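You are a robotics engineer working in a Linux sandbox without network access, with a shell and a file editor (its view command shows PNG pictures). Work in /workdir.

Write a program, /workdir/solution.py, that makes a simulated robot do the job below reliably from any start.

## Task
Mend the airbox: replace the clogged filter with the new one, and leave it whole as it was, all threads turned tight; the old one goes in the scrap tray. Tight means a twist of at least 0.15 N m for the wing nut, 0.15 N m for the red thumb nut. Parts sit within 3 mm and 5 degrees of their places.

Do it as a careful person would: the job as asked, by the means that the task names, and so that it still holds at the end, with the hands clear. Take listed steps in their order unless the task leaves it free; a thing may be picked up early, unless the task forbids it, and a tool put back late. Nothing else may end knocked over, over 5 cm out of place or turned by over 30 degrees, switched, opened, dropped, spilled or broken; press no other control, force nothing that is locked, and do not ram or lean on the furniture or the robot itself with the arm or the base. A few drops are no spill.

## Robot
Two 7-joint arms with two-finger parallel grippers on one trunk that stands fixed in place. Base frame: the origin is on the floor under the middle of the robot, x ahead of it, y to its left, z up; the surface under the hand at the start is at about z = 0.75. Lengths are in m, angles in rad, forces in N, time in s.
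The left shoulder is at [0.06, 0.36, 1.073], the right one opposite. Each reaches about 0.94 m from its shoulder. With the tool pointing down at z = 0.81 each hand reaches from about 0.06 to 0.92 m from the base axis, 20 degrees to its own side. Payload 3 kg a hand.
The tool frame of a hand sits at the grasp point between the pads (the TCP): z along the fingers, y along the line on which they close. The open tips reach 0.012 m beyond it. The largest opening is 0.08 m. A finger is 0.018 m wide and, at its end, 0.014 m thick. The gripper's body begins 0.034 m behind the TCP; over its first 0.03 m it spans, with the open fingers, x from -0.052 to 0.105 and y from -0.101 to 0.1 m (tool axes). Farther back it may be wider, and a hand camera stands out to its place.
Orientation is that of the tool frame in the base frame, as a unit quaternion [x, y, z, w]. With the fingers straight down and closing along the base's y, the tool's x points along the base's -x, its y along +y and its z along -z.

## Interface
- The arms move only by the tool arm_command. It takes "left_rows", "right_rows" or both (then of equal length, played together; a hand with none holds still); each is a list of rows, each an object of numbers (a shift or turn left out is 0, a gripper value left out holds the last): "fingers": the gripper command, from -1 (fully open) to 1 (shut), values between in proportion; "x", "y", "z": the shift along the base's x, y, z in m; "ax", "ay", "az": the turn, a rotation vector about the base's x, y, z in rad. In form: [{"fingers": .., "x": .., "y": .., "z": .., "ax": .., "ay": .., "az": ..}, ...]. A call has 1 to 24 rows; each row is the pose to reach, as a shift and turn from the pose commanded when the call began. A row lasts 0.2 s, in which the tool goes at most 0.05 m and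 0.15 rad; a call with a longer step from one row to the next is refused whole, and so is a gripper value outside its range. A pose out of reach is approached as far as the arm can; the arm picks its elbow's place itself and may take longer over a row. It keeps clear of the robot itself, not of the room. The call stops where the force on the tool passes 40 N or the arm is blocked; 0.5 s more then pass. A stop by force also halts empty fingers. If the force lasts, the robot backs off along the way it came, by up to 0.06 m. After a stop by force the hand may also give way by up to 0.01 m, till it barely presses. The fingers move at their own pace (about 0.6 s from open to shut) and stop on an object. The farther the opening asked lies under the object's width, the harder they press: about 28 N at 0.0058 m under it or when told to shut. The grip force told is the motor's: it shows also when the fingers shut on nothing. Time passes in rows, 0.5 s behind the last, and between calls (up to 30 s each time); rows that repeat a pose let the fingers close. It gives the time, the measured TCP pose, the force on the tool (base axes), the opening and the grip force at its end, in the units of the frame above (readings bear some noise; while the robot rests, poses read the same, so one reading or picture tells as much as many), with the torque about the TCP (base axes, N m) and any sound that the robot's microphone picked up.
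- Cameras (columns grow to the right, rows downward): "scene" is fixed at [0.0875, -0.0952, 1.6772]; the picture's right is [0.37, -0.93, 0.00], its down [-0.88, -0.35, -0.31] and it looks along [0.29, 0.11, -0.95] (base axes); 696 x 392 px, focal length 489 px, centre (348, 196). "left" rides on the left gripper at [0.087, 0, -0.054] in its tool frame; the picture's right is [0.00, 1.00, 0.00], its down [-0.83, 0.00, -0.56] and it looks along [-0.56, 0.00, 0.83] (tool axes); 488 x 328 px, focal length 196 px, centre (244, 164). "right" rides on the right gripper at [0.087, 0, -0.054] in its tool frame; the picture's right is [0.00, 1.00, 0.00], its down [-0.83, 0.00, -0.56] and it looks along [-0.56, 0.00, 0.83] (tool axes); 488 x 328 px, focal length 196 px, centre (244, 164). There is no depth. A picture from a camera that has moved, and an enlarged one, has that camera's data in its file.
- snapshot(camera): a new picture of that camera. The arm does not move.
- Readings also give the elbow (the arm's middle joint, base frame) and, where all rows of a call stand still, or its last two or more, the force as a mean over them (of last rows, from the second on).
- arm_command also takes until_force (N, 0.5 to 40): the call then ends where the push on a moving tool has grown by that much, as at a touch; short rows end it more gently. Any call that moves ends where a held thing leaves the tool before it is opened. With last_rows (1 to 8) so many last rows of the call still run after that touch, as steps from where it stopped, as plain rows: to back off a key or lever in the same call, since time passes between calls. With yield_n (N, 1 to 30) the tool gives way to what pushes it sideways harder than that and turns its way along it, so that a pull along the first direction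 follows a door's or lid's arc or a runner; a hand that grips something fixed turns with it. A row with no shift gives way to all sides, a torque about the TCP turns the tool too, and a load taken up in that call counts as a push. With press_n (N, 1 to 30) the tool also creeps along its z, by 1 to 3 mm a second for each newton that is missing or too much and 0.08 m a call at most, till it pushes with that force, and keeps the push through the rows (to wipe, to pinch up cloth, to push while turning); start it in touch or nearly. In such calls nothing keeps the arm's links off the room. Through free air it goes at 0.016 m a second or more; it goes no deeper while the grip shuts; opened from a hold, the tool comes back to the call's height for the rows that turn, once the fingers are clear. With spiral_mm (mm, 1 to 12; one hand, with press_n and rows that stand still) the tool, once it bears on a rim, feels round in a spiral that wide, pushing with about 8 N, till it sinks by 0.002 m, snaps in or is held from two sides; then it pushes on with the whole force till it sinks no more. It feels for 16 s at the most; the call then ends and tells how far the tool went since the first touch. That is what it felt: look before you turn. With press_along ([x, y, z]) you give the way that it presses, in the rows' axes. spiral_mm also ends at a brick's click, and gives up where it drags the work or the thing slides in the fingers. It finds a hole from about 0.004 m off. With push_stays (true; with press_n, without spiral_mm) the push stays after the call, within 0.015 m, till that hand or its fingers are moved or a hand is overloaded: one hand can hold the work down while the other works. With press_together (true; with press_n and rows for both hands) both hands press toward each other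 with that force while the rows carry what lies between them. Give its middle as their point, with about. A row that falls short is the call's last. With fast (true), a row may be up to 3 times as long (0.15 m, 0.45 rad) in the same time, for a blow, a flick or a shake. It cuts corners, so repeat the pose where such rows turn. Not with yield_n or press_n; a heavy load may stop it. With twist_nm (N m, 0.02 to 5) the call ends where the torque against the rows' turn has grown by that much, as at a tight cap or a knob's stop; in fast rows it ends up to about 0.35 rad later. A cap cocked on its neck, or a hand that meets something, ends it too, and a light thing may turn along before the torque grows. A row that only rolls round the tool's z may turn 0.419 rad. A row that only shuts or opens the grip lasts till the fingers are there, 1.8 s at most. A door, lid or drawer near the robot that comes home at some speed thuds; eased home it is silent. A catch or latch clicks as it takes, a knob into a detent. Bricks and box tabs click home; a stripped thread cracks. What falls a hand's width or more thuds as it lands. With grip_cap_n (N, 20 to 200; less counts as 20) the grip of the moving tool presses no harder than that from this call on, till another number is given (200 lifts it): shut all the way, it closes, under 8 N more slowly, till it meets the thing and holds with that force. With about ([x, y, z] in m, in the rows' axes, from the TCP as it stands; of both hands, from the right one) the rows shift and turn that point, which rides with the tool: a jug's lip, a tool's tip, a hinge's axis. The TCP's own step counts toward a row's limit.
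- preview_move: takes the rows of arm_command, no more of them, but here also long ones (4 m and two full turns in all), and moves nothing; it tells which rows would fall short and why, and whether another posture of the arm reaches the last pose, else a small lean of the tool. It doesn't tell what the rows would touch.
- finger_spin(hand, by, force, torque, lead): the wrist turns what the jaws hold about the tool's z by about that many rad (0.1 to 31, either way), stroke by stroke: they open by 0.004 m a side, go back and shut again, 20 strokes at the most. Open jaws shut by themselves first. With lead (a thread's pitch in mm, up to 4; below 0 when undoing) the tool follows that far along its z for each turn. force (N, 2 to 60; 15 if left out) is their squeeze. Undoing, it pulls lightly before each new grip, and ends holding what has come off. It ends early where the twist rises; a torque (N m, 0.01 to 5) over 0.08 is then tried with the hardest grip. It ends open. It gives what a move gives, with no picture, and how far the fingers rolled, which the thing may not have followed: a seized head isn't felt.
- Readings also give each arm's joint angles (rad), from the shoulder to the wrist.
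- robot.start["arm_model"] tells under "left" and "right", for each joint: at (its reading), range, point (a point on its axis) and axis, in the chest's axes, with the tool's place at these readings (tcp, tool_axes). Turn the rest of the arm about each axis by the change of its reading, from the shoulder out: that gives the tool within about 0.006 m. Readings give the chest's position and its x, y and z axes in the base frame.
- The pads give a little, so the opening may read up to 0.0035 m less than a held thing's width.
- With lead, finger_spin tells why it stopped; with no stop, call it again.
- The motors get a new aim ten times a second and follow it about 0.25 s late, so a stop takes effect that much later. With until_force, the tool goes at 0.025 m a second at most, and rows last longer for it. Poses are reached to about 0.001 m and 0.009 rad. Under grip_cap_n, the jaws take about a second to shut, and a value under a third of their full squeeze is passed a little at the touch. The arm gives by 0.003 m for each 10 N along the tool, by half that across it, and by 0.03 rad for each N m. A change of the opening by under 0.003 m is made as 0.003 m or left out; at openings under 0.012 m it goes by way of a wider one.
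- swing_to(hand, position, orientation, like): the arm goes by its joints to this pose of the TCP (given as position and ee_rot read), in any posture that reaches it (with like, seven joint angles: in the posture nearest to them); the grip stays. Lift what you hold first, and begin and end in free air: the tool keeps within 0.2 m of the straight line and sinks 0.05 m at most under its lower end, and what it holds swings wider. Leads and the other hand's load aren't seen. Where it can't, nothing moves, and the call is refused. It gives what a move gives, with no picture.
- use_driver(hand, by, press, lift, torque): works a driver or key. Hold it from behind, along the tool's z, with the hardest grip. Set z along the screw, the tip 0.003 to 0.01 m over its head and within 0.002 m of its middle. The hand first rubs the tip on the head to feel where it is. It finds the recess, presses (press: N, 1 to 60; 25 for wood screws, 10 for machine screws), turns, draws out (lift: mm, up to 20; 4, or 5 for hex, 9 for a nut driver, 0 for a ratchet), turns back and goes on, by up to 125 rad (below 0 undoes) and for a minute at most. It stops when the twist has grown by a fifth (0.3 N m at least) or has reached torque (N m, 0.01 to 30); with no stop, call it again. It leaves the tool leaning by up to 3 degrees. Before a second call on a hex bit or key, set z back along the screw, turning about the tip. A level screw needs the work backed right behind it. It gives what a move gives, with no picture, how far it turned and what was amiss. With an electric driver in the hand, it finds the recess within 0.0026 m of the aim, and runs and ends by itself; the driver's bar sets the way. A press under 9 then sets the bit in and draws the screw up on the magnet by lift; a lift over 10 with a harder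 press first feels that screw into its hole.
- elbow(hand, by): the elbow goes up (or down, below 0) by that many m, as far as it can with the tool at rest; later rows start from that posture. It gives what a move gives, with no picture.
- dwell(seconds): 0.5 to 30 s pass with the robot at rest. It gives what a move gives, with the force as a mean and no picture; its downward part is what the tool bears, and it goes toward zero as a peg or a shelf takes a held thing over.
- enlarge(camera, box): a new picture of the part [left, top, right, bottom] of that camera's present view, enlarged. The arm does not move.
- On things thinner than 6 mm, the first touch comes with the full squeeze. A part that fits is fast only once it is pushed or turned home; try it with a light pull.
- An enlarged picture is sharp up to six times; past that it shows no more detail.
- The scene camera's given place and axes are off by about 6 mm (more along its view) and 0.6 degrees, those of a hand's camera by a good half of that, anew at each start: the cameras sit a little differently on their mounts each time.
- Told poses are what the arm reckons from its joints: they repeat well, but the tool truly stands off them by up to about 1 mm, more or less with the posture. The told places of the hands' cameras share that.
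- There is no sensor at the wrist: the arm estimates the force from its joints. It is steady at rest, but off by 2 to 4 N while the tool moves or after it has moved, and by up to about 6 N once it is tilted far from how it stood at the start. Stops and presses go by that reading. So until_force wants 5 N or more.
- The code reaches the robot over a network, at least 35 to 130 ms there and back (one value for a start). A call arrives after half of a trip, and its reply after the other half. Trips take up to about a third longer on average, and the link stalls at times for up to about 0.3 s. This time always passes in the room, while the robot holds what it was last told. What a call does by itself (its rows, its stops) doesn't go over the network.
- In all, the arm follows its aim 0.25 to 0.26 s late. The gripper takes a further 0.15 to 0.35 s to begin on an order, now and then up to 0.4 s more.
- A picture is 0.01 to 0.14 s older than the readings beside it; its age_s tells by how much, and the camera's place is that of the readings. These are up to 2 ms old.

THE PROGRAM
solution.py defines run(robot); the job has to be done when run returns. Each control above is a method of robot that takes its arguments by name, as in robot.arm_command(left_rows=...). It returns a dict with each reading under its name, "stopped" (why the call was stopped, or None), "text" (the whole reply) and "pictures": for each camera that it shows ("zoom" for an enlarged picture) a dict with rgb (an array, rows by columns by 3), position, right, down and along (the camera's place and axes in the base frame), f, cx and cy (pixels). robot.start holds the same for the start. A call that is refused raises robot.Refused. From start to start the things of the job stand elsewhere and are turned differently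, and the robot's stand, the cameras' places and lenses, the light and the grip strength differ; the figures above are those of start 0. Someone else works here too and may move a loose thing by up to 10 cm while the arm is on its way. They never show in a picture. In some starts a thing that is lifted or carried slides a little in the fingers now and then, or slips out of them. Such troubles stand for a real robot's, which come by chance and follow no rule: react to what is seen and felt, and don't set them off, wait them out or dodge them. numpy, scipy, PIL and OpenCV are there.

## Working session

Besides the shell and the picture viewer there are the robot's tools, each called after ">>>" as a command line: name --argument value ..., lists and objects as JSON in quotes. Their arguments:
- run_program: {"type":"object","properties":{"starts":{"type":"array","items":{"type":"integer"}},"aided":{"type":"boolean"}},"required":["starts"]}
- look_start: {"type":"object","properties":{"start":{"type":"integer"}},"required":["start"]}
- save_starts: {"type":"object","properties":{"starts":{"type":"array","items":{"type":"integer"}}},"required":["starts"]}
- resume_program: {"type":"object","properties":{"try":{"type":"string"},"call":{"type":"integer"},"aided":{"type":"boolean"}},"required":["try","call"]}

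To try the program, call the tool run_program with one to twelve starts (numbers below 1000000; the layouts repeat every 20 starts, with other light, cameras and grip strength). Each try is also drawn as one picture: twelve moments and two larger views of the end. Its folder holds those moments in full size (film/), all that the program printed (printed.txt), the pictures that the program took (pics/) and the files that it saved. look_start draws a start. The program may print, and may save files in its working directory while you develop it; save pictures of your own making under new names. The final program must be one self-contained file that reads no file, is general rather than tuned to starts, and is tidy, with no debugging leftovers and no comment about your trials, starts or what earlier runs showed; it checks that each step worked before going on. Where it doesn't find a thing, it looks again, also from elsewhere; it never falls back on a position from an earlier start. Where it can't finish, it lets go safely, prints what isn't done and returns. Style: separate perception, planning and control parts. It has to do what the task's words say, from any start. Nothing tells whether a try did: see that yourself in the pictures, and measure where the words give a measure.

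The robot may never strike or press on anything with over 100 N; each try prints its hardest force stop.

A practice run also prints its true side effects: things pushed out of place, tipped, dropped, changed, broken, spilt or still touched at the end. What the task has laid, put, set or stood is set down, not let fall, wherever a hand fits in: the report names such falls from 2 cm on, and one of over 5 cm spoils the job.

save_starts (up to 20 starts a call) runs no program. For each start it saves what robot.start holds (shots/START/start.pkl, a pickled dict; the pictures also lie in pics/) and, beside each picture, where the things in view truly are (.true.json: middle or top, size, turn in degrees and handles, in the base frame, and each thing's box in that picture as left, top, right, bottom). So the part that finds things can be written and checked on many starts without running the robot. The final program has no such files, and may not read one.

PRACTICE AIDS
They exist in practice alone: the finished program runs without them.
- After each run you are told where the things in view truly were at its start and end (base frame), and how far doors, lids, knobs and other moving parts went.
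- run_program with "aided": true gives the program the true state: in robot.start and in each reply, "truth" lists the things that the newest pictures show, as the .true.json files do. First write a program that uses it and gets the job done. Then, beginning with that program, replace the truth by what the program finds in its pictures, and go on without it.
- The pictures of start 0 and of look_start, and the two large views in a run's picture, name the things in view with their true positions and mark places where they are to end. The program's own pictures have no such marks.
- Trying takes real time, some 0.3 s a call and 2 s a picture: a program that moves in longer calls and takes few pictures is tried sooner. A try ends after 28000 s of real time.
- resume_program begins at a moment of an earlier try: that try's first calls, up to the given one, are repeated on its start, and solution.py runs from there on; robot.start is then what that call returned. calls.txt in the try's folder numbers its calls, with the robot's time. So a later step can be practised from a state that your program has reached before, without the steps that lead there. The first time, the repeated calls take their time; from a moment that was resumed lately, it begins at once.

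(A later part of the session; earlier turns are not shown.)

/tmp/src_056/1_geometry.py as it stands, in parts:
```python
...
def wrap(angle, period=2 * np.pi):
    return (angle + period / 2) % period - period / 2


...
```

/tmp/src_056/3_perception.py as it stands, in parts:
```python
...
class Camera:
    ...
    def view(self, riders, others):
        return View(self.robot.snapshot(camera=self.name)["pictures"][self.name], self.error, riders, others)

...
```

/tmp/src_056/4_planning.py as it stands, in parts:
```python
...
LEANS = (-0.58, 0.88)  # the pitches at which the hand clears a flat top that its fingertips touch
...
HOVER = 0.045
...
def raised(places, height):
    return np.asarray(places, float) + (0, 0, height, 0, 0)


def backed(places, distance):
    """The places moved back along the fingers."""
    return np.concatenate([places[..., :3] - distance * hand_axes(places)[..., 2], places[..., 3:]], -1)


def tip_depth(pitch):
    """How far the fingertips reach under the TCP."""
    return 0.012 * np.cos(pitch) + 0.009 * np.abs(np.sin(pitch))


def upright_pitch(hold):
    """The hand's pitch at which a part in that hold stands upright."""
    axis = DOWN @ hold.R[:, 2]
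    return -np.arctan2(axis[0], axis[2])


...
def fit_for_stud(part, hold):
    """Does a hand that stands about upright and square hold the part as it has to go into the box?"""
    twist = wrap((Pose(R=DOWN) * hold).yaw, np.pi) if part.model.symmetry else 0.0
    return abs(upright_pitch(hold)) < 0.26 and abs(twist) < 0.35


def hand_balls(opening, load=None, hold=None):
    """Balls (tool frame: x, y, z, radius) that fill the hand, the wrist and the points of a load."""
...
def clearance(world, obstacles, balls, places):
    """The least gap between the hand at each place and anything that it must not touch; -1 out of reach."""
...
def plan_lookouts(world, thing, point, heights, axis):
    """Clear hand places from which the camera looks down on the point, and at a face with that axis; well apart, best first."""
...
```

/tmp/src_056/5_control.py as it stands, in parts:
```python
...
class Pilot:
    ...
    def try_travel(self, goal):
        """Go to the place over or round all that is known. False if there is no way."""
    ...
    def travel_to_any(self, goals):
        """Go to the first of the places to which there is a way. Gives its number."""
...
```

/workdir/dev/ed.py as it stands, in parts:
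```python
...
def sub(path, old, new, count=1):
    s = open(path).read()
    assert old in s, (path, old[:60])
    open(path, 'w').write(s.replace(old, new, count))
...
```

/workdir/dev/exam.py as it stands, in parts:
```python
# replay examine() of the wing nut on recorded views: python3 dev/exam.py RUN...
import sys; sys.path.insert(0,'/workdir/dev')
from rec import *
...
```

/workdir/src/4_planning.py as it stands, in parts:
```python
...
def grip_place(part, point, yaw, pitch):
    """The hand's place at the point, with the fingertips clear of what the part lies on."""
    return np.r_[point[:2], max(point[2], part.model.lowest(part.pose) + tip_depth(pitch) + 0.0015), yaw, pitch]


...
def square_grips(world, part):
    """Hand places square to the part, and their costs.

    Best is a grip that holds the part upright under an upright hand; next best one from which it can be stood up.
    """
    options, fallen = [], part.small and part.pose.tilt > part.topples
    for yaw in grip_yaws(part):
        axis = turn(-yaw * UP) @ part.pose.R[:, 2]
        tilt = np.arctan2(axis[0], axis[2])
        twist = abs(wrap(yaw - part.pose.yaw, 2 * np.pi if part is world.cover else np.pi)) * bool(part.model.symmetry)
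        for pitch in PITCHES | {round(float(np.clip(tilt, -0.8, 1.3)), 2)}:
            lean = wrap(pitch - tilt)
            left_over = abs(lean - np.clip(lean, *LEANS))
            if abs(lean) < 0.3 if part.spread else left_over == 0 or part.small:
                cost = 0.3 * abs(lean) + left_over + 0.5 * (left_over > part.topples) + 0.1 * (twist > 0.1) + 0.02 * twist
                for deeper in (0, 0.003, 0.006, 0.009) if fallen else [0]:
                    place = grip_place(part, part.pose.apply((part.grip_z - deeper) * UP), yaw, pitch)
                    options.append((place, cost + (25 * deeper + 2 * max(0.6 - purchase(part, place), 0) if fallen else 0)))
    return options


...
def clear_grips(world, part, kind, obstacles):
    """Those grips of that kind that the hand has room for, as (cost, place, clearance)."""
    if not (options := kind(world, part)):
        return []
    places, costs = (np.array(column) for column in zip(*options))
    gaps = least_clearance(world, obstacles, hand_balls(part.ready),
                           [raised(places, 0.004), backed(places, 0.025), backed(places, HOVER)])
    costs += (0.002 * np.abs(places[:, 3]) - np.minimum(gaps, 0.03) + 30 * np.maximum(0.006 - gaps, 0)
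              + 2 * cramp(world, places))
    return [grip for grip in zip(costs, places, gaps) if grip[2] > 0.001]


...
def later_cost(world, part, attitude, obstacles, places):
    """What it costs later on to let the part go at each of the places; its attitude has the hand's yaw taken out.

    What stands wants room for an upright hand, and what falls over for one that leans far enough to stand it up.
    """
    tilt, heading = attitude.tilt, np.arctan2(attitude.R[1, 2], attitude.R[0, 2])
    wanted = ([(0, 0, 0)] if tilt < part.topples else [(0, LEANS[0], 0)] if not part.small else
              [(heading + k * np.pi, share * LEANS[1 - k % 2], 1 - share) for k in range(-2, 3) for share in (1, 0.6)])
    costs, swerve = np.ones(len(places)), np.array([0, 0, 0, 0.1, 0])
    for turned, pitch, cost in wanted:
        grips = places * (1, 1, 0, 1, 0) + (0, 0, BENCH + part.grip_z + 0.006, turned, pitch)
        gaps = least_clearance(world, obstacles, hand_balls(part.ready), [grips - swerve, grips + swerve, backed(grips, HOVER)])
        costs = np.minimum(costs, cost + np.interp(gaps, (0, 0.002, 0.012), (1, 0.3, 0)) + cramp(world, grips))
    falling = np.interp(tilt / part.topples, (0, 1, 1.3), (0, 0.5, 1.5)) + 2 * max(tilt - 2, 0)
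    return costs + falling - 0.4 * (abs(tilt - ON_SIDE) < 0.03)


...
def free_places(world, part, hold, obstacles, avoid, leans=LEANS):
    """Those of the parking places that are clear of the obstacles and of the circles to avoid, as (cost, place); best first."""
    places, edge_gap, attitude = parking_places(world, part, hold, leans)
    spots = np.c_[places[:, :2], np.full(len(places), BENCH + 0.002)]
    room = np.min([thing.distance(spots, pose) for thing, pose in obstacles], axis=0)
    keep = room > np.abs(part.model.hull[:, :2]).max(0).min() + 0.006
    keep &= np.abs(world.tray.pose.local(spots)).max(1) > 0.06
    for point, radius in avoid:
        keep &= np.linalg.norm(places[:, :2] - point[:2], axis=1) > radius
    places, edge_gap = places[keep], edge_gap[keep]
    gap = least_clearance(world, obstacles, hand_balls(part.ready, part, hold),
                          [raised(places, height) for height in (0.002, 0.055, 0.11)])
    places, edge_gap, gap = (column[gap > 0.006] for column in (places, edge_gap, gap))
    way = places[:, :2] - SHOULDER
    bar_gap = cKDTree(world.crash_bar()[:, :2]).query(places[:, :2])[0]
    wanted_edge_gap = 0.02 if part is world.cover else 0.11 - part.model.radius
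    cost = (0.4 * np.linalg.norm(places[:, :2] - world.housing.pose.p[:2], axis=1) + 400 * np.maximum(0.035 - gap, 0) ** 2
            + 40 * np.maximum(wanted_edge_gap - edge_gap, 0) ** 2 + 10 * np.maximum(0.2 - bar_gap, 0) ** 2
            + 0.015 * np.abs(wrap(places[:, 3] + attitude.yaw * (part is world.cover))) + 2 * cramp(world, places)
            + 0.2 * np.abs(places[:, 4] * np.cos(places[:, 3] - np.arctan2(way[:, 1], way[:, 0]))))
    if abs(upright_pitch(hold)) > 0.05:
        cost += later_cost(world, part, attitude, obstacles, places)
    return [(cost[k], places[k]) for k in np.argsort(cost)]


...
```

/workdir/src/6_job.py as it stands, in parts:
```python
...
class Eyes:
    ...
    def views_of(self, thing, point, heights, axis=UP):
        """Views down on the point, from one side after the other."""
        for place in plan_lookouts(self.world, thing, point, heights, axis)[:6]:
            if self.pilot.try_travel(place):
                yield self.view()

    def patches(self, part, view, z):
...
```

```bash
cd /workdir && cat dev/ed.py | head -30; cat dev/x_right.py; cat dev/build.sh; cat dev/final.py
```

```text
import os; os.chdir('/workdir')
G,M,V,P,C,J=['src/'+f for f in ('1_geometry.py','2_models.py','3_perception.py','4_planning.py','5_control.py','6_job.py')]
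def sub(path, old, new, count=1):
    s = open(path).read()
    assert old in s, (path, old[:60])
    open(path, 'w').write(s.replace(old, new, count))
def block(path, start, end, new):
    s = open(path).read(); a = s.index(start); b = s.index(end, a + 1)
    open(path, 'w').write(s[:a] + new + s[b:])


# ---- dev only: throw the nuts down after they come off, and lay the plate on its boss; the job has to cope
def throw_down(job, part, k):
    w, h = job.world, job.handler; arm = h.arm; rng = np.random.default_rng(int(abs(w.corner.p[0]) * 1e6) + k)
    SPY.log('TRIAL', k, part.name)
    def throw():
        for pitch in rng.permutation([0.88, 0.88, -0.58, 0.6]).tolist() + [0.0]:
            hold = w.hold; places = parking_places(w, part, hold, (0, 0))[0] + (0, 0, 0.045, 0, pitch); rng.shuffle(places)
            loc = w.corner.local(places[:, :3]); places = places[(loc[:, 0] > 0.11) & (loc[:, 1] < -0.11) & (loc[:, 1] > -0.62)]
            spots = places[:, :3] * (1, 1, 0) + (0, 0, BENCH + .002)
            places = places[np.min([t.distance(spots, p) for t, p in w.obstacles()], axis=0) > 0.04]
            places = places[(clearance(w, w.obstacles(), hand_balls(part.ready), raised(places, -0.02)) > 0.01) & (cramp(w, places) < 0.02)]
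            if best := first_with_way(w, part, hold, w.obstacles(), [(0, raised(p, -0.045)) for p in places]): break
        h.pilot.travel(raised(best[1], 0.045)); arm.rise(rng.uniform(-0.02, 0.0)); h.let_go(BENCH); note('THROWN', part, peek=True); h.eyes.hunt(part); return True
    h.carry(part, throw)
    if not lies_aside(w, part, ()): h.set_aside(part)
def invert(job):
    w, h = job.world, job.handler; arm, part = h.arm, w.plate
    SPY.log('TRIAL plate')
    def prepare():
        o = free_places(w, part, w.hold, w.obstacles(), ()); P = np.array([p for _, p in o]) + (0, 0, 0.005, 0, LEANS[0])
        g = least_clearance(w, w.obstacles(), hand_balls(part.ready), [P, backed(P, HOVER)]); o = [(c + 2 * cr, p) for (c, p), x, cr in zip(o, g, cramp(w, P)) if x > 0.008]
        best = first_with_way(w, part, w.hold, w.obstacles(), sorted(o, key=lambda x: x[0])[::3])
        return h.set_down(np.r_[hand_at(best[1]).apply(w.hold.p)[:2], BENCH], best[1][3]) or True if best else h.park() or True
    h.carry(part, prepare)
    grips = sorted([g for g in clear_grips(w, part, square_grips, w.obstacles(part)) if g[1][4] == LEANS[0]], key=lambda g: g[0])
    if not grips: return SPY.log('no leaning grip')
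    arm.grip(part.ready); grip = grips[h.pilot.travel_to_any([backed(g[1], HOVER) for g in grips[:6]])][1]
    if not (h.close_in(grip) and h.grasp(part)): return SPY.log('no grasp')
    best = first_with_way(w, part, w.hold, w.obstacles(), [(c, p) for c, p in inverting_places(w, part)][::3])
    if not best: h.park(); return SPY.log('no room')
    h.pilot.travel(raised(best[1], 0.03)); h.press_down(BENCH); h.let_go(BENCH)
    note('THROWN', part, peek=True); h.eyes.hunt(part)
def inverting_places(w, part):
    P = parking_places(w, part, w.hold, (0, 0))[0]; P[:, 2:] = setting_place(part, w.hold, np.array([0, 0, BENCH]), 0.0, (1.28, 1.28))[2:] + P[:, 2:] * (0, 1, 0)
    loc = w.corner.local(P[:, :3]); P = P[(loc[:, 0] > 0.1) & (loc[:, 1] < -0.1)]
    P = P[np.min([t.distance(P[:, :3] * (1, 1, 0) + (0, 0, BENCH + .002), p) for t, p in w.obstacles()], axis=0) > 0.06]
    g = least_clearance(w, w.obstacles(), hand_balls(part.ready), [P, raised(P, 0.05)])
    return sorted([(2 * c - min(x, 0.02), p) for p, x, c in zip(P, g, cramp(w, P)) if x > 0.003], key=lambda x: x[0])
def guarded(f, job, *a):
    try: f(job, *a)
    except (Failure, Slipped) as e:
        SPY.log('FAILED', repr(e), traceback.format_exc()[-600:])
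        if job.world.held: raise
_steps = Job.steps
def _harness(s):
    S, w = _steps(s), s.world; T = lambda f, *a: [('trial', partial(guarded, f, s, *a))]
    mark = lambda name: [('trial', partial(SPY.log, 'TRIAL fit ' + name))]
    return (S[:2] + T(throw_down, w.thumb_nuts[0], 0) + S[2:5] + T(throw_down, w.wing_nut, 1) + S[5:8] + T(invert) + S[8:9] + mark('wing') + S[9:11]
            + T(throw_down, w.thumb_nuts[1], 2) + mark('right') + S[11:12] + mark('left') + S[12:])
Job.steps = _harness
cd /workdir; cat src/[1-9]_*.py dev/spy.py $1 > solution.py; python3 -c "import solution"
"""Builds the clean solution.py: src without the note(...) lines."""
import ast, glob, os, re, builtins
os.chdir('/workdir')
DOC = '''"""Replaces the clogged filter of an airbox with the new one.

The right hand undoes the two thumb nuts, takes off the cover, the wing nut and the end plate, sets the clogged
filter into the scrap tray, and builds the box up again round the new filter, tightening each nut by feel.
Perception fits edge models of the parts to the hand camera's pictures; planning chooses grips, free spots and
routes among the things seen; control carries them out. The job checks each step by sight and touch.
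"""
'''
text = DOC + ''.join(open(f).read() for f in sorted(glob.glob('src/[1-9]_*.py')))
lines = [l for l in text.split('\n') if not re.match(r'\s*note\(', l)]
text = re.sub(r'\n{4,}', '\n\n\n', '\n'.join(lines)).rstrip('\n') + '\n'
open('solution.py', 'w').write(text)
tree = ast.parse(text)
# unused locals / names
for fn in ast.walk(tree):
    if isinstance(fn, ast.FunctionDef):
        st = {n.id for n in ast.walk(fn) if isinstance(n, ast.Name) and isinstance(n.ctx, ast.Store)} | {a.arg for a in fn.args.args}
        ld = {n.id for n in ast.walk(fn) if isinstance(n, ast.Name) and isinstance(n.ctx, ast.Load)}
        if st - ld - {'_', 'self'}: print('unused in', fn.name, st - ld - {'_', 'self'})
loads = {n.id for n in ast.walk(tree) if isinstance(n, ast.Name) and isinstance(n.ctx, ast.Load)} | {n.attr for n in ast.walk(tree) if isinstance(n, ast.Attribute) and isinstance(n.ctx, ast.Load)}
defs = {n.name for n in ast.walk(tree) if isinstance(n, (ast.FunctionDef, ast.ClassDef))} | {n.attr for n in ast.walk(tree) if isinstance(n, ast.Attribute) and isinstance(n.ctx, ast.Store)}
defs |= {t.id for n in tree.body if isinstance(n, ast.Assign) for t in ast.walk(n) if isinstance(t, ast.Name) and isinstance(t.ctx, ast.Store)}
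defs |= {(a.asname or a.name) for n in tree.body if isinstance(n, (ast.Import, ast.ImportFrom)) for a in n.names}
print('never used:', sorted(d for d in defs - loads if not d.startswith('__')))
known = defs | set(dir(builtins)) | {n.id for n in ast.walk(tree) if isinstance(n, ast.Name) and isinstance(n.ctx, ast.Store)} | {n.arg for n in ast.walk(tree) if isinstance(n, ast.arg)} | {n.name for n in ast.walk(tree) if isinstance(n, ast.ExceptHandler)}
print('undefined:', sorted({n.id for n in ast.walk(tree) if isinstance(n, ast.Name)} - known))
print(len(text.split('\n')), 'lines; longest', max(map(len, text.split('\n'))))
```

```bash
cd /workdir && cat > /tmp/e1.py <<'EOF'
import sys; sys.path.insert(0,'/workdir/dev')
from ed import *
sub(P, '''                           [raised(places, 0.004), backed(places, 0.025), backed(places, HOVER)])
    costs +=''', '''                           [raised(places, 0.004), backed(places, 0.025), backed(places, HOVER)])
    if part.small:  # nothing else may come between the fingers
        gaps[clearance(world, obstacles, hand_balls(0.012), raised(places, 0.004)) < 0] = -1
    costs +=''')
sub(P, "else left_over == 0 or part.small:", "else left_over < 1e-6 or part.small:")
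sub(P, '''    wanted = ([(0, 0, 0)] if tilt < part.topples else [(0, LEANS[0], 0)] if not part.small else
              [(heading + k * np.pi, share * LEANS[1 - k % 2], 1 - share) for k in range(-2, 3) for share in (1, 0.6)])
''', '''    if tilt < part.topples:
        wanted = [(wrap(attitude.yaw, np.pi) * bool(part.model.symmetry) + k * np.pi, 0, 0) for k in (-1, 0, 1)]
    elif part.small:
        wanted = [(heading + k * np.pi, share * LEANS[1 - k % 2], 1 - share) for k in range(-2, 3) for share in (1, 0.6)]
    else:
        wanted = [(0, LEANS[0], 0)]
''')
sub(P, "    if abs(upright_pitch(hold)) > 0.05:\n        cost += later_cost", "    if abs(upright_pitch(hold)) > 0.05 or not fit_for_stud(part, hold):\n        cost += later_cost")
sub(P, "tip_depth(pitch) + 0.0015), yaw, pitch]", "tip_depth(pitch) + 0.001), yaw, pitch]")
sub(J, '''        for place in plan_lookouts(self.world, thing, point, heights, axis)[:6]:
            if self.pilot.try_travel(place):
                yield self.view()
''', '''        places = plan_lookouts(self.world, thing, point, heights, axis)[:6]
        with suppress(Blocked):
            while places:
                del places[:self.pilot.travel_to_any(places) + 1]
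                yield self.view()
''')
EOF
python3 /tmp/e1.py && sh dev/build.sh dev/x_right.py && cat src/1_geometry.py && cat dev/trials.py
```

```text
from contextlib import suppress
from functools import partial
from itertools import islice, product

import cv2
import numpy as np
from scipy.spatial import cKDTree
from scipy.spatial.transform import Rotation

# ----------------------------------------------------------------------------
# Geometry
# ----------------------------------------------------------------------------


def turn(vector):
    """Rotation matrix of a rotation vector."""
    return cv2.Rodrigues(np.asarray(vector, float))[0]


def turn_vector(matrix):
    return Rotation.from_matrix(matrix).as_rotvec()


def wrap(angle, period=2 * np.pi):
    return (angle + period / 2) % period - period / 2


class Pose:
    """A rigid frame: origin p, axes as the columns of R."""

    def __init__(self, p=(0, 0, 0), R=None):
        self.p = np.array(p, float)
        self.R = np.eye(3) if R is None else np.array(R, float)

    @staticmethod
    def level(x, y, z, yaw=0.0):
        return Pose((x, y, z), turn((0, 0, yaw)))

    def __mul__(self, other):
        return Pose(self.p + self.R @ other.p, self.R @ other.R)

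    def inverse(self):
        return Pose(-self.R.T @ self.p, self.R.T)

    def apply(self, points):
        return np.asarray(points, float) @ self.R.T + self.p

    def local(self, points):
        return (np.asarray(points, float) - self.p) @ self.R

    def moved(self, shift=(0, 0, 0), spin=(0, 0, 0)):
        """Shifted along, and turned in place about, the outer axes."""
        return Pose(self.p + shift, turn(spin) @ self.R)

    @property
    def yaw(self):
        """Heading of the y axis, 0 along the outer y."""
        return float(np.arctan2(-self.R[0, 1], self.R[1, 1]))

    @property
    def tilt(self):
        return float(np.arccos(np.clip(self.R[2, 2], -1, 1)))


DOWN = np.diag([-1.0, 1.0, -1.0])
UP = np.array([0.0, 0.0, 1.0])


def hand_pose(position, yaw, pitch=0.0):
    """Fingers down, rolled to the yaw and pitched about their closing line; a pitch over 0 raises the camera."""
    return Pose(position, turn((0, 0, yaw)) @ turn((0, pitch, 0)) @ DOWN)


def pitch_of(hand):
    return float(np.arctan2(hand.R[2, 0], -hand.R[2, 2]))


import glob,re,sys
for f in sorted(glob.glob(f'runs/{sys.argv[1]}_start*/log.txt')):
    out=None; print(f[5:-8],end='')
    for l in open(f):
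        k=l.split(' ')[0]
        if k=='TRIAL': out=1; print('\n  ',l[6:].strip()[:9],end=': ')
        if not out: continue
        c=re.search(r' c(\d+)',l); c=c and c[1]
        T=re.search(r'T\(\[(.*?)\], \S+ (\d+)\)',l); T=T and f'({T[1].replace(" ","")} t{T[2]})'
        if k=='THROWN': print(f'THROWN c{c}',T,end=' ')
        elif k=='RESULT': print('=>',re.search(r'(\d+) T',l)[1]+'s',T,end=' ')
        elif k=='SLIPPED': print(f'SLIP c{c}',T,end=' ')
        elif k=='HUNT': print('H',end=' ')
        elif k in('grip','rim','pinch'): print(k[0]+l.strip().split(', ')[-1][:-1],end=' ')
        elif k=='down': m=re.search(r'(\S+) \[.*, (\S+)\] (\S+)',l); print(f'd{float(m[2]):.2f}/{float(m[3]):.2f}/{float(m[1])*1000:.0f}',end=' ')
        elif k=='examined': m=re.search(r'tilt(\d+) (\S+) .* (\S+)$',l); print(f'e{m[1]}:{np.degrees(float(m[2])):.0f}:{float(m[3]):.2f}' if m and (np:=__import__("numpy")) else 'e?',end=' ')
        elif k in('FAILED','MAKE','no','TROUBLE'): print(l.strip()[:70],end=' ')
        elif 'passed its limit' in l: print(f'!FORCE c{c}',end=' ')
    print()
```

>>> run_program --starts '[123,125,130,132,133,134,135,136,137,138]' --aided true

```text
start 123: the program ran to its end; ended at 1823 s after 1173 calls; force stops 1, the hardest at 40 N; side effects: none; picture: runs/057_start123/film.png
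truly, at the start (base frame, m): air filter housing middle [0.369, 0.045, 0.795], turned -92.0 degrees; new filter middle [0.424, -0.173, 0.779], turned 11.0 degrees; housing cover middle [0.355, 0.045, 0.836], turned -92.0 degrees; red thumb nut middle [0.358, 0.125, 0.833], turned -92.0 degrees; red thumb nut middle [0.352, -0.034, 0.833], turned -92.0 degrees; scrap tray top [0.381, 0.297, 0.754], turned -100.0 degrees; scrap tray middle [0.381, 0.297, 0.765], turned -100.0 degrees; airbox leaflet middle [0.6, 0.126, 0.883], turned -83.0 degrees
truly, at the end (base frame, m): air filter housing middle [0.369, 0.047, 0.795], turned -86.0 degrees; housing cover middle [0.355, 0.047, 0.836], turned -87.0 degrees; red thumb nut middle [0.35, 0.126, 0.833], turned 164.0 degrees; red thumb nut middle [0.36, -0.034, 0.833], turned -91.0 degrees; clogged filter middle [0.379, 0.297, 0.783], turned -90.0 degrees; scrap tray top [0.381, 0.297, 0.754], turned -100.0 degrees
Looking for the right thumb nut.
Looking for the wing nut.
Looking for the wing nut.
Looking for the wing nut.
The wing nut bears 0.29 N m.
Looking for the left thumb nut.
The right thumb nut bears 0.42 N m.
The left thumb nut bears 0.27 N m.
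The airbox is mended.
cpu 238

start 125: the program ran to its end; ended at 1526 s after 918 calls; force stops 0; side effects: none; picture: runs/057_start125/film.png
truly, at the start (base frame, m): air filter housing middle [0.486, -0.03, 0.795], turned -93.0 degrees; new filter middle [0.572, -0.237, 0.779], turned -133.0 degrees; housing cover middle [0.472, -0.03, 0.836], turned -93.0 degrees; red thumb nut middle [0.476, 0.05, 0.833], turned -93.0 degrees; red thumb nut middle [0.468, -0.11, 0.833], turned -93.0 degrees; scrap tray top [0.502, 0.164, 0.754], turned -84.0 degrees; scrap tray middle [0.502, 0.164, 0.765], turned -84.0 degrees; airbox leaflet middle [0.701, 0.099, 0.883], turned -93.0 degrees
truly, at the end (base frame, m): air filter housing middle [0.484, -0.032, 0.795], turned -92.0 degrees; new filter middle [0.47, -0.031, 0.783], turned -121.0 degrees; housing cover middle [0.469, -0.031, 0.836], turned -92.0 degrees; red thumb nut middle [0.573, -0.16, 0.761], turned 109.0 degrees; red thumb nut middle [0.455, 0.141, 0.765], turned 132.0 degrees; clogged filter middle [0.502, 0.163, 0.783], turned -90.0 degrees; scrap tray top [0.501, 0.164, 0.754], turned -85.0 degrees
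Looking for the right thumb nut.
Looking for the wing nut.
The wing nut has slipped out of the fingers.
Looking for the wing nut.
The wing nut has slipped out of the fingers.
Looking for the wing nut.
Looking for the wing nut.
The wing nut bears 0.28 N m.
Looking for the left thumb nut.
Stopped: the right thumb nut lies where the hand cannot get at it.
Not done: fit the right thumb nut; trial; fit the left thumb nut.
cpu 255

start 130: the program ran to its end; ended at 1523 s after 706 calls; force stops 0; side effects: none; picture: runs/057_start130/film.png
truly, at the start (base frame, m): air filter housing middle [0.374, -0.01, 0.795], turned -98.0 degrees; new filter middle [0.393, -0.202, 0.779], turned 155.0 degrees; housing cover middle [0.36, -0.009, 0.836], turned -98.0 degrees; red thumb nut middle [0.371, 0.071, 0.833], turned -98.0 degrees; red thumb nut middle [0.35, -0.088, 0.833], turned -98.0 degrees; scrap tray top [0.43, 0.308, 0.754], turned -99.0 degrees; scrap tray middle [0.43, 0.308, 0.765], turned -99.0 degrees; airbox leaflet middle [0.616, -0.027, 0.883], turned -91.0 degrees
truly, at the end (base frame, m): air filter housing middle [0.374, -0.01, 0.795], turned -94.0 degrees; new filter middle [0.393, -0.202, 0.779], turned 155.0 degrees; filter end plate middle [0.328, 0.11, 0.789], turned -11.0 degrees; housing cover middle [0.398, -0.347, 0.766], turned 0.0 degrees; wing nut middle [0.514, 0.119, 0.756], turned 85.0 degrees; red thumb nut middle [0.502, 0.222, 0.759], turned 110.0 degrees; red thumb nut middle [0.392, 0.234, 0.759], turned -45.0 degrees; clogged filter middle [0.359, -0.009, 0.783], turned -94.0 degrees; scrap tray top [0.43, 0.309, 0.754], turned -99.0 degrees
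Looking for the right thumb nut.
Looking for the wing nut.
The end plate has slipped out of the fingers.
Looking for the end plate.
Stopped: the end plate was not found.
Not done: take off the end plate; put the clogged filter in the tray; fit the new filter; trial; fit the end plate; trial; fit the wing nut; fit the cover; trial; trial; fit the right thumb nut; trial; fit the left thumb nut.
cpu 629

start 132: the program ran to its end; ended at 579 s after 324 calls; force stops 0; side effects: none; picture: runs/057_start132/film.png
truly, at the start (base frame, m): air filter housing middle [0.5, -0.082, 0.795], turned -124.0 degrees; new filter middle [0.504, -0.382, 0.779], turned 117.0 degrees; housing cover middle [0.488, -0.074, 0.836], turned -124.0 degrees; red thumb nut middle [0.533, -0.008, 0.833], turned -124.0 degrees; red thumb nut middle [0.443, -0.14, 0.833], turned -124.0 degrees; scrap tray top [0.497, 0.166, 0.754], turned -121.0 degrees; scrap tray middle [0.497, 0.166, 0.765], turned -121.0 degrees; airbox leaflet middle [0.769, 0.023, 0.883], turned -90.0 degrees
truly, at the end (base frame, m): air filter housing middle [0.499, -0.082, 0.795], turned -123.0 degrees; new filter middle [0.504, -0.382, 0.779], turned 117.0 degrees; filter end plate middle [0.487, -0.074, 0.819], turned -123.0 degrees; housing cover middle [0.68, -0.287, 0.766], turned 0.0 degrees; wing nut middle [0.575, -0.22, 0.756], turned 85.0 degrees; red thumb nut middle [0.635, 0.118, 0.759], turned 138.0 degrees; red thumb nut middle [0.542, -0.328, 0.759], turned 107.0 degrees; clogged filter middle [0.487, -0.074, 0.783], turned -123.0 degrees; scrap tray top [0.497, 0.166, 0.754], turned -121.0 degrees
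Looking for the right thumb nut.
Looking for the wing nut.
Stopped: can't multiply sequence by non-int of type 'numpy.bool'.
Not done: trial; take off the end plate; put the clogged filter in the tray; fit the new filter; trial; fit the end plate; trial; fit the wing nut; fit the cover; trial; trial; fit the right thumb nut; trial; fit the left thumb nut.
cpu 36

start 133: the program ran to its end; ended at 1334 s after 809 calls; force stops 2, the hardest at 40 N; side effects: none; picture: runs/057_start133/film.png
truly, at the start (base frame, m): air filter housing middle [0.515, -0.159, 0.795], turned -91.0 degrees; new filter middle [0.565, -0.421, 0.779], turned 129.0 degrees; housing cover middle [0.501, -0.159, 0.836], turned -91.0 degrees; red thumb nut middle [0.502, -0.079, 0.833], turned -91.0 degrees; red thumb nut middle [0.5, -0.239, 0.833], turned -91.0 degrees; scrap tray top [0.482, 0.077, 0.754], turned -84.0 degrees; scrap tray middle [0.482, 0.077, 0.765], turned -84.0 degrees
truly, at the end (base frame, m): air filter housing middle [0.516, -0.156, 0.795], turned -88.0 degrees; new filter middle [0.502, -0.156, 0.783], turned 131.0 degrees; filter end plate middle [0.501, -0.156, 0.819], turned -34.0 degrees; housing cover middle [0.425, -0.402, 0.766], turned -90.0 degrees; wing nut middle [0.5, -0.39, 0.756], turned -115.0 degrees; red thumb nut middle [0.664, -0.311, 0.759], turned 138.0 degrees; red thumb nut middle [0.568, 0.127, 0.761], turned -138.0 degrees; clogged filter middle [0.482, 0.077, 0.783], turned -90.0 degrees; scrap tray top [0.482, 0.077, 0.754], turned -84.0 degrees
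Looking for the right thumb nut.
Looking for the wing nut.
The wing nut has slipped out of the fingers.
Looking for the wing nut.
Looking for the wing nut.
Looking for the wing nut.
Looking for the wing nut.
Looking for the wing nut.
Looking for the wing nut.
Looking for the wing nut.
Stopped: the hand did not get round the wing nut.
Not done: fit the wing nut; fit the cover; trial; trial; fit the right thumb nut; trial; fit the left thumb nut.
cpu 246

start 134: the program ran to its end; ended at 1790 s after 1142 calls; force stops 0; side effects: none; picture: runs/057_start134/film.png
truly, at the start (base frame, m): air filter housing middle [0.45, -0.116, 0.795], turned -76.0 degrees; new filter middle [0.361, -0.352, 0.779], turned 61.0 degrees; housing cover middle [0.436, -0.12, 0.836], turned -76.0 degrees; red thumb nut middle [0.417, -0.042, 0.833], turned -76.0 degrees; red thumb nut middle [0.456, -0.197, 0.833], turned -76.0 degrees; scrap tray top [0.408, 0.143, 0.754], turned -101.0 degrees; airbox leaflet middle [0.695, -0.077, 0.883], turned -87.0 degrees; scrap tray middle [0.408, 0.143, 0.765], turned -101.0 degrees
truly, at the end (base frame, m): air filter housing middle [0.45, -0.116, 0.795], turned -76.0 degrees; housing cover middle [0.437, -0.12, 0.836], turned -76.0 degrees; red thumb nut middle [0.417, -0.042, 0.833], turned -75.0 degrees; red thumb nut middle [0.457, -0.197, 0.833], turned 176.0 degrees; clogged filter middle [0.407, 0.143, 0.783], turned -90.0 degrees; scrap tray top [0.408, 0.143, 0.754], turned -101.0 degrees
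Looking for the right thumb nut.
Looking for the wing nut.
The wing nut bears 0.33 N m.
Looking for the left thumb nut.
Looking for the left thumb nut.
The right thumb nut has slipped out of the fingers.
Looking for the right thumb nut.
The right thumb nut bears 0.31 N m.
The left thumb nut bears 0.29 N m.
The airbox is mended.
cpu 193

start 135: the program ran to its end; ended at 1677 s after 951 calls; force stops 0; side effects: none; picture: runs/057_start135/film.png
truly, at the start (base frame, m): air filter housing middle [0.521, -0.105, 0.795], turned -102.0 degrees; new filter middle [0.588, -0.399, 0.779], turned -149.0 degrees; housing cover middle [0.507, -0.102, 0.836], turned -102.0 degrees; red thumb nut middle [0.523, -0.024, 0.833], turned -102.0 degrees; red thumb nut middle [0.491, -0.181, 0.833], turned -102.0 degrees; scrap tray top [0.517, 0.111, 0.754], turned -109.0 degrees; scrap tray middle [0.517, 0.111, 0.765], turned -109.0 degrees
truly, at the end (base frame, m): air filter housing middle [0.541, -0.098, 0.795], turned -100.0 degrees; new filter middle [0.528, -0.095, 0.783], turned -137.0 degrees; filter end plate middle [0.527, -0.095, 0.819], turned 71.0 degrees; housing cover middle [0.445, -0.356, 0.766], turned -90.0 degrees; red thumb nut middle [0.684, -0.01, 0.759], turned 112.0 degrees; red thumb nut middle [0.704, 0.051, 0.759], turned -73.0 degrees; clogged filter middle [0.52, 0.113, 0.783], turned -90.0 degrees; scrap tray top [0.517, 0.111, 0.754], turned -109.0 degrees
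Looking for the right thumb nut.
Looking for the wing nut.
Looking for the wing nut.
Looking for the wing nut.
Looking for the wing nut.
Looking for the wing nut.
Stopped: can't multiply sequence by non-int of type 'numpy.bool'.
Not done: fit the wing nut; fit the cover; fit the right thumb nut; fit the left thumb nut.
cpu 520

start 136: the program ran to its end; ended at 2154 s after 1395 calls; force stops 0; side effects: none; picture: runs/057_start136/film.png
truly, at the start (base frame, m): air filter housing middle [0.49, -0.044, 0.795], turned -93.0 degrees; new filter middle [0.447, -0.278, 0.779], turned 117.0 degrees; housing cover middle [0.476, -0.043, 0.836], turned -93.0 degrees; red thumb nut middle [0.481, 0.037, 0.833], turned -93.0 degrees; red thumb nut middle [0.471, -0.123, 0.833], turned -93.0 degrees; scrap tray top [0.487, 0.181, 0.754], turned -99.0 degrees; scrap tray middle [0.487, 0.181, 0.765], turned -99.0 degrees; airbox leaflet middle [0.712, -0.054, 0.883], turned -94.0 degrees
truly, at the end (base frame, m): air filter housing middle [0.488, -0.042, 0.795], turned -95.0 degrees; housing cover middle [0.474, -0.041, 0.836], turned -95.0 degrees; red thumb nut middle [0.481, 0.039, 0.833], turned 42.0 degrees; red thumb nut middle [0.467, -0.121, 0.833], turned 80.0 degrees; clogged filter middle [0.486, 0.182, 0.783], turned -90.0 degrees; scrap tray top [0.487, 0.181, 0.754], turned -99.0 degrees
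Looking for the right thumb nut.
Looking for the wing nut.
The wing nut bears 0.30 N m.
Looking for the left thumb nut.
The right thumb nut has slipped out of the fingers.
Looking for the right thumb nut.
The right thumb nut bears 0.30 N m.
The left thumb nut bears 0.26 N m.
The airbox is mended.
cpu 275

start 137: the program ran to its end; ended at 1836 s after 1196 calls; force stops 0; side effects: none; picture: runs/057_start137/film.png
truly, at the start (base frame, m): air filter housing middle [0.399, 0.022, 0.795], turned -94.0 degrees; new filter middle [0.427, -0.254, 0.779], turned -159.0 degrees; housing cover middle [0.385, 0.023, 0.836], turned -94.0 degrees; red thumb nut middle [0.391, 0.103, 0.833], turned -94.0 degrees; red thumb nut middle [0.379, -0.057, 0.833], turned -94.0 degrees; scrap tray top [0.311, 0.214, 0.754], turned -89.0 degrees; airbox leaflet middle [0.661, 0.019, 0.883], turned -100.0 degrees; scrap tray middle [0.311, 0.214, 0.765], turned -89.0 degrees
truly, at the end (base frame, m): air filter housing middle [0.396, 0.023, 0.795], turned -91.0 degrees; housing cover middle [0.382, 0.022, 0.836], turned -92.0 degrees; red thumb nut middle [0.384, 0.103, 0.833], turned -48.0 degrees; red thumb nut middle [0.38, -0.057, 0.833], turned -40.0 degrees; clogged filter middle [0.311, 0.22, 0.783], turned -89.0 degrees; scrap tray top [0.311, 0.221, 0.754], turned -87.0 degrees
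Looking for the right thumb nut.
Looking for the wing nut.
The end plate has slipped out of the fingers.
Looking for the end plate.
The wing nut bears 0.31 N m.
Looking for the left thumb nut.
The right thumb nut bears 0.29 N m.
Looking for the cover.
The left thumb nut bears 0.22 N m.
The airbox is mended.
cpu 241

start 138: the program ran to its end; ended at 2027 s after 1396 calls; force stops 1, the hardest at 40 N; side effects: none; picture: runs/057_start138/film.png
truly, at the start (base frame, m): air filter housing middle [0.462, -0.004, 0.795], turned -93.0 degrees; new filter middle [0.447, -0.265, 0.779], turned 42.0 degrees; housing cover middle [0.448, -0.004, 0.836], turned -93.0 degrees; red thumb nut middle [0.452, 0.076, 0.833], turned -93.0 degrees; red thumb nut middle [0.443, -0.083, 0.833], turned -93.0 degrees; scrap tray top [0.503, 0.276, 0.754], turned -105.0 degrees; airbox leaflet middle [0.717, -0.009, 0.883], turned -94.0 degrees; scrap tray middle [0.503, 0.276, 0.765], turned -105.0 degrees
truly, at the end (base frame, m): air filter housing middle [0.46, -0.001, 0.795], turned -92.0 degrees; housing cover middle [0.446, 0.0, 0.836], turned -92.0 degrees; red thumb nut middle [0.449, 0.079, 0.833], turned 88.0 degrees; red thumb nut middle [0.444, -0.081, 0.833], turned -175.0 degrees; clogged filter middle [0.501, 0.275, 0.783], turned -90.0 degrees; scrap tray top [0.503, 0.276, 0.754], turned -105.0 degrees
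Looking for the right thumb nut.
Looking for the wing nut.
The wing nut bears 0.29 N m.
Looking for the left thumb nut.
The right thumb nut bears 0.19 N m.
The left thumb nut has slipped out of the fingers.
Looking for the left thumb nut.
The left thumb nut has slipped out of the fingers.
Looking for the left thumb nut.
The left thumb nut bears 0.26 N m.
The airbox is mended.
cpu 259
```

```bash
cd /workdir && for s in 132 135; do grep -A22 TROUBLE runs/057_start$s/log.txt | grep -v '^ *[\^~]*$' | tail -9 | cut -c1-200; echo; done; python3 dev/trials.py 057 | cut -c1-900
```

```text
    if deliver():
  File "solution.py", line 2723, in throw
    h.pilot.travel(raised(best[1], 0.045)); arm.rise(rng.uniform(-0.02, 0.0)); h.let_go(BENCH); note('THROWN', part, peek=True); h.eyes.hunt(part); return True
  File "solution.py", line 1832, in hunt
    found = self.hunt_part(thing)
  File "solution.py", line 1845, in hunt_part
    for clue, axis in (self.colour_clues if part.model.tint else self.shape_clues)(part, views, point):
  File "solution.py", line 1883, in colour_clues
    for clue in world.rests_in_line(view.pose.p, place, part)]

    self.pick(part)
  File "solution.py", line 2185, in pick
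    self.eyes.hunt(part)
  File "solution.py", line 1832, in hunt
    found = self.hunt_part(thing)
  File "solution.py", line 1845, in hunt_part
    for clue, axis in (self.colour_clues if part.model.tint else self.shape_clues)(part, views, point):
  File "solution.py", line 1883, in colour_clues
    for clue in world.rests_in_line(view.pose.p, place, part)]

057_start123
   0 right t: g0.0 THROWN c120 (0.567,-0.158,0.761 t83) H e83:83:0.74 g0.0 g0.0 d0.00/0.00/0 g0.0 d-0.00/0.00/-0 g0.0 g0.0 d-0.00/0.00/0 
   1 wing nu: g0.0 THROWN c318 (0.452,-0.263,0.756 t115) H e115:117:0.80 g0.0 d0.00/0.00/-1 g0.0 d-0.00/0.00/0 g0.0 
   plate: g0.0 d-0.00/0.00/-1 d-0.44/0.14/-1 e0:1:0.85 no room g0.0 
   fit wing: g-0.2 !FORCE c511 H e115:117:0.82 g0.0 H e121:122:0.81 g0.2 d0.44/1.87/-0 e121:120:0.79 g-0.58 d0.88/0.65/2 e0:2:0.65 g0.0 g0.0 g0.0 
   2 left th: g0.0 THROWN c838 (0.502,-0.211,0.761 t62) H e62:62:0.76 
   fit right: g-0.4 d0.88/0.17/-0 e0:0:0.80 g0.0 g0.0 
   fit left: g0.6 d-0.47/0.01/0 e0:0:0.79 g0.0 g0.0 
057_start125
   0 right t: g0.0 THROWN c115 (0.458,0.143,0.765 t62) H e62:65:0.75 MAKE ROOM helper c140 FAILED Failure('the right thumb nut lies where the hand cannot get at  g0.0 g0.0 d-0.00/0.00/-0 g0.0 d-0.00/0.01/-1 g0.0 g0.0 d-0.00/0.00/-0 
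   1 wing nu: g0.0 THROWN c315 (0.646,-0.257,0.755 t121) H e121:121:0.78 g0.0 d-0.00/0.00/-0 g0.0 d-0.00/0.00/-0 g0.0 
   plate: g0.0 d-0.00/0.00/-0 d-0.56/0.00/0 e0:1:0.80 no room g0.0 
   fit wing: g-0.4 d0.11/1.59/-1 e90:91:0.79 g-0.58 d0.84/0.02/1 e0:1:0.72 g0.0 SLIP c628 (0.675,-0.264,0.756 t90) H e90:174:0.16 e90:89:0.83 g-0.4 SLIP c675 (0.618,-0.37,0.758 t0) H e0:0:0.84 H e0:4:0.73 g0.0 g0.0 g0.0 
   2 left th: g0.0 THROWN c891 (0.573,-0.16,0.761 t62) H e62:61:0.74 
   fit right: MAKE ROOM helper c913 TROUBLE c918 Traceback (most recent call last): 
057_start130
   0 right t: g0.0 THROWN c161 (0.37,0.07,0.833 t0) H e180:178:0.76 g0.0 g0.0 d0.00/0.00/-1 g0.0 d-0.00/0.00/0 g0.0 g0.0 d0.00/0.00/-0 
   1 wing nu: g0.0 THROWN c375 (0.514,0.119,0.756 t90) H e90:91:0.81 g0.0 SLIP c413 (0.328,0.11,0.789 t83) H e83:1:0.34 e83:65:0.13 e83:37:0.31 e83:45:0.20 e? e83:78:0.34 e83:34:0.21 e? e83:65:0.26 e83:2:0.34 e? e83:64:0.19 e? TROUBLE c704 Traceback (most recent call last): 
057_start132
   0 right t: g0.0 THROWN c118 (0.542,-0.328,0.759 t180) H e180:176:0.76 g0.0 g0.0 d0.00/0.01/-1 g0.0 d-0.00/0.01/-0 g0.0 g0.0 d-0.00/0.00/0 
   1 wing nu: g0.0 THROWN c309 (0.575,-0.22,0.756 t90) H TROUBLE c321 Traceback (most recent call last): 
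057_start133
   0 right t: g0.0 THROWN c110 (0.568,0.127,0.761 t83) H e83:82:0.76 g0.0 g0.0 d-0.00/0.01/-0 g0.0 d0.00/0.00/-0 g0.0 g0.0 d-0.00/0.00/0 
   1 wing nu: g0.0 THROWN c305 (0.606,-0.014,0.755 t121) H e121:121:0.82 g0.0 d0.00/0.00/-1 g0.0 d0.00/0.00/-0 g0.0 
   plate: g0.0 d0.00/0.00/-1 d-0.58/0.00/0 e0:1:0.83 no room g0.0 
   fit wing: g0.2 d0.72/1.59/-2 e90:91:0.78 g0.88 SLIP c581 (0.5,-0.39,0.756 t90) H e90:90:0.82 g-0.2 !FORCE c613 H e90:89:0.83 g0.2 !FORCE c650 H e90:88:0.82 g0.2 H e90:88:0.82 g0.4 H e90:89:0.82 g-0.2 H e90:88:0.82 g-0.4 H e90:88:0.82 TROUBLE c805 Traceback (most recent call last): 
057_start134
   0 right t: g0.0 THROWN c101 (0.461,-0.346,0.761 t62) H e62:62:0.74 g0.0 g0.0 d-0.00/0.01/-1 g0.0 d-0.00/0.00/-0 g0.0 g0.0 d0.00/0.00/-1 
   1 wing nu: g0.0 THROWN c288 (0.522,-0.236,0.756 t90) H e90:89:0.76 g0.0 d0.00/0.00/-1 g0.0 d0.00/0.00/-0 g0.0 
   plate: g0.0 d0.00/0.00/0 d-0.43/0.14/-3 e0:1:0.79 no room g0.0 
   fit wing: g-0.4 d0.66/0.42/-4 e0:2:0.65 g-0.2 g0.0 g0.0 
   2 left th: H e0:1:0.74 g-0.2 THROWN c757 (0.521,-0.389,0.761 t62) H e62:62:0.69 
   fit right: g-0.4 d0.68/0.00/-0 e0:1:0.75 g0.0 SLIP c837 (0.438,-0.342,0.759 t0) H e0:0:0.77 g0.0 g0.0 
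   fit left: g0.6 d-0.49/0.00/-0 e0:0:0.76 g0.0 g0.0 
057_start135
   0 right t: g0.0 THROWN c115 (0.704,0.051,0.759 t180) H e180:176:0.82 g0.0 g0.0 d-0.00/0.01/0 g0.0 d-0.00/0.00/-0 g0.0 g0.0 d0.00/0.00/1 
   1 wing nu: g0.0 THROWN c323 (0.587,-0.171,0.755 t120) H e120:119:0.47 e120:120:0.47 e? e? FAILED Lost('the wing nut was not found')     h.carry(part, throw) g0.0 d0.00/0.01/-1 g0.0 d0.00/0.00/0 g0.0 
   plate: g0.0 d-0.00/0.00/-0 d-0.43/0.15/-2 e0:0:0.84 no room g0.0 
   fit wing: H e? e? e116:115:0.43 e116:115:0.44 e? e? e? e? e? e? e? e? e? g0.0 d0.00/0.00/-0 g0.0 d0.00/0.00/-0 H e116:116:0.39 e? H e? e? g0.0 g0.0 g-0.8 H e? e? e? e? TROUBLE c949 Traceback (most recent call last): 
057_start136
   0 right t: g0.0 THROWN c114 (0.472,-0.203,0.761 t62) H e62:62:0.77 g0.0 g0.0 d0.00/0.00/-1 g0.0 d-0.00/0.01/-1 g0.0 g0.0 d0.00/0.00/-1 
   1 wing nu: g0.0 THROWN c310 (0.491,-0.308,0.755 t121) H e121:120:0.79 g0.0 d0.00/0.01/-1 g0.0 d-0.00/0.00/-0 g0.0 
   plate: g0.0 d0.00/0.00/-0 d-0.43/0.14/-3 e0:1:0.81 no room g0.0 
   fit wing: g-0.4 d0.13/1.58/-1 e90:91:0.77 g-0.58 d0.88/0.12/-2 e0:0:0.73 g0.0 g0.0 g0.0 
   2 left th: g0.0 THROWN c779 (0.578,-0.403,0.759 t180) H e180:176:0.74 
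   fit right: g-0.2 d-0.00/0.99/-1 e62:61:0.72 g-0.58 SLIP c870 (0.45,-0.354,0.759 t180) H e180:178:0.78 g0.88 d-0.28/1.97/-1 e180:176:0.76 g-0.58 d0.65/1.90/-1 e62:62:0.74 g-0.58 d0.50/0.00/-1 e0:5:0.76 g0.0 g0.0 
   fit left: g0.88 d-0.29/1.97/-1 e83:83:0.75 g0.88 d-0.58/0.00/0 e0:1:0.79 g0.0 g0.0 
057_start137
   0 right t: g0.0 THROWN c118 (0.47,0.226,0.761 t62) H e62:62:0.76 g0.0 g0.0 d-0.00/0.00/0 g0.0 d0.00/0.01/-1 g0.0 g0.0 d-0.00/0.01/1 
   1 wing nu: g0.0 THROWN c326 (0.519,0.177,0.755 t121) H e121:121:0.81 g0.0 d0.00/0.00/-1 g0.0 d-0.00/0.00/0 g0.0 
   plate: g0.0 d0.00/0.00/-0 d-0.58/0.00/-0 e0:1:0.82 no room g0.0 SLIP c497 (0.415,-0.194,0.757 t0) H e0:1:0.84 g0.0 
   fit wing: g0.2 d-0.32/1.59/0 e90:88:0.79 g0.75 d-0.44/0.38/0 e0:1:0.83 g0.0 g0.0 g0.0 
   2 left th: g0.0 THROWN c833 (0.53,-0.28,0.761 t83) H e83:82:0.69 
   fit right: g0.0 d0.89/0.20/-0 e0:0:0.75 g0.0 g0.0 
   fit left: g-0.2 d0.88/0.36/-0 e0:2:0.73 g0.0 g0.0 H g0.0 
057_start138
   0 right t: g0.0 THROWN c123 (0.386,0.193,0.759 t180) H e180:175:0.76 g0.0 g0.0 d-0.00/0.00/0 g0.0 d-0.00/0.00/-0 g0.0 g0.0 d-0.00/0.00/-0 
   1 wing nu: g0.0 THROWN c330 (0.425,0.13,0.758 t0) H e0:177:0.67 g0.0 d-0.00/0.01/0 g0.0 d0.00/0.00/0 g0.0 
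   plate: g0.0 d0.00/0.00/-0 d-0.43/0.14/-4 e0:1:0.75 no room g0.0 
   fit wing: g0.4 d-0.29/2.45/3 e90:89:0.79 g-0.2 d0.88/0.49/-1 e0:0:0.67 g0.0 g0.0 g0.0 
   2 left th: g0.0 THROWN c821 (0.466,-0.184,0.759 t180) H e180:177:0.74 
   fit right: g0.88 d-0.29/1.97/0 e62:64:0.66 g0.6 d-0.59/0.00/1 e0:0:0.76 g0.0 g0.0 
   fit left: g-0.58 SLIP c1100 (0.445,-0.082,0.833 t0) H e83:86:0.71 g0.88 SLIP c1146 (0.445,-0.082,0.833 t0) H e180:177:0.75 g0.88 d-0.29/1.97/-0 e62:66:0.71 g-0.58 !FORCE c1267 d0.50/0.00/0 e0:2:0.72 g0.0 g0.0 
```

```bash
cd /workdir && python3 -c "import numpy; print(numpy.__version__)"; grep -nE '\] \* ' src/*.py | cut -c1-190; grep -nE '\) \* (\(|bool)' src/*.py | cut -c1-170 | head -30
```

```text
2.3.5
src/2_models.py:16:    return a + share[:, None] * (b - a), np.tile((b - a) / np.linalg.norm(b - a), (count, 1))
src/2_models.py:122:        q = points[:, None] + (way / length)[:, None] * np.minimum(steps, length)[..., None]
src/3_perception.py:52:        return image[v * inside, u * inside] * inside
src/3_perception.py:109:            at = (pixels + k * side)[:, None] + offsets[:, None] * normals[:, None]
src/3_perception.py:141:            targets.append((pixels + offsets[:, None] * normals, normals, weights, width))
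src/3_perception.py:153:            normal = slopes.T @ (w[:, None] * slopes)
src/3_perception.py:211:    return (ticks[:, None, None] * np.asarray(first) + ticks[:, None] * np.asarray(second)).reshape(-1, 3)
src/3_perception.py:276:    ways = [np.r_[axis, still] for axis in (x, y, z)] + [np.r_[still, z]] * bool(model.symmetry)
src/3_perception.py:427:        half = view.size / view.size[1] * np.clip(radius * view.scale(point), view.size[1] / 12, view.size[1] / 2)
src/4_planning.py:163:            return [hit + (eye - hit) * lift[2] / (eye - hit)[2]] * (blocker is not self.leaflet)
src/4_planning.py:165:        return [target] + [foot + lift] * (support is not None and foot[2] > BENCH + 0.01)
src/4_planning.py:184:        uprights = (tops[:, None] - np.arange(0.006, 0.066, 0.003)[:, None] * UP).reshape(-1, 3)
src/4_planning.py:292:    leftward = (fingers[:, 1] * way[:, 0] - fingers[:, 0] * way[:, 1]) / radius
src/4_planning.py:391:    flank = hand_at(place).local(nut.pose.apply(np.linspace(0.004, 0.015, 6)[:, None] * UP))
src/4_planning.py:503:    ranges += [(on_side, on_side)] * bool(part.small and abs(upright) > 1 and LEANS[0] < on_side < LEANS[1])
src/4_planning.py:566:            + 0.2 * np.abs(places[:, 4] * np.cos(places[:, 3] - np.arctan2(way[:, 1], way[:, 0]))))
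src/6_job.py:77:            balls = [(pose.apply((0, 0, 0.7 * thing.model.height)), thing.model.radius + 0.008)] * (thing is not world.tray)
src/6_job.py:552:            self.pilot.travel((*over + world.hold.p[2] * UP, box.yaw, 0))
src/6_job.py:579:            note("fit", part, gap, (arm.pose.p - place[:3])[:2] * 1000)
src/6_job.py:583:                note("felt", part, gap, (arm.pose.p - place[:3])[:2] * 1000)
src/6_job.py:730:            arm.twist_through([-0.08] * 2)
src/6_job.py:750:            if not arm.twist_through([-angle] * 2, 11):
src/6_job.py:775:            arm.twist_through([-0.08] * 2, lean)
src/6_job.py:781:            arm.twist_through([-0.25] * 2, 4)
src/2_models.py:29:    points[:, :2] += np.sign(points[:, :2]) * (x, y)
src/4_planning.py:185:        pierced = np.any(part.model.solids[0].contains(pose.local(self.housing.pose.apply(uprights)) * (1.15, 1.15, 1), 0.0))
src/4_planning.py:253:        return hold.moved(hold.apply(part.model.middle) * (0, -1, 0))
src/4_planning.py:257:    return Pose(hold.apply(part.grip_z * UP) * (1, 0, 1) - axes @ (part.grip_z * UP), axes)
src/4_planning.py:404:        twist = abs(wrap(yaw - part.pose.yaw, 2 * np.pi if part is world.cover else np.pi)) * bool(part.model.symmetry)
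src/4_planning.py:514:        wanted = [(wrap(attitude.yaw, np.pi) * bool(part.model.symmetry) + k * np.pi, 0, 0) for k in (-1, 0, 1)]
src/4_planning.py:586:    for later in (world.cover, world.plate) * (world.new_filter not in world.inside):
src/5_control.py:60:        rough = (q[0] + q[2] - q[4] - q[6]) * (1 if self.side == "right" else -1)
src/6_job.py:572:            yaw = world.housing.pose.yaw - wrap((Pose(R=DOWN) * world.hold).yaw, np.pi) * (part is world.cover)
```

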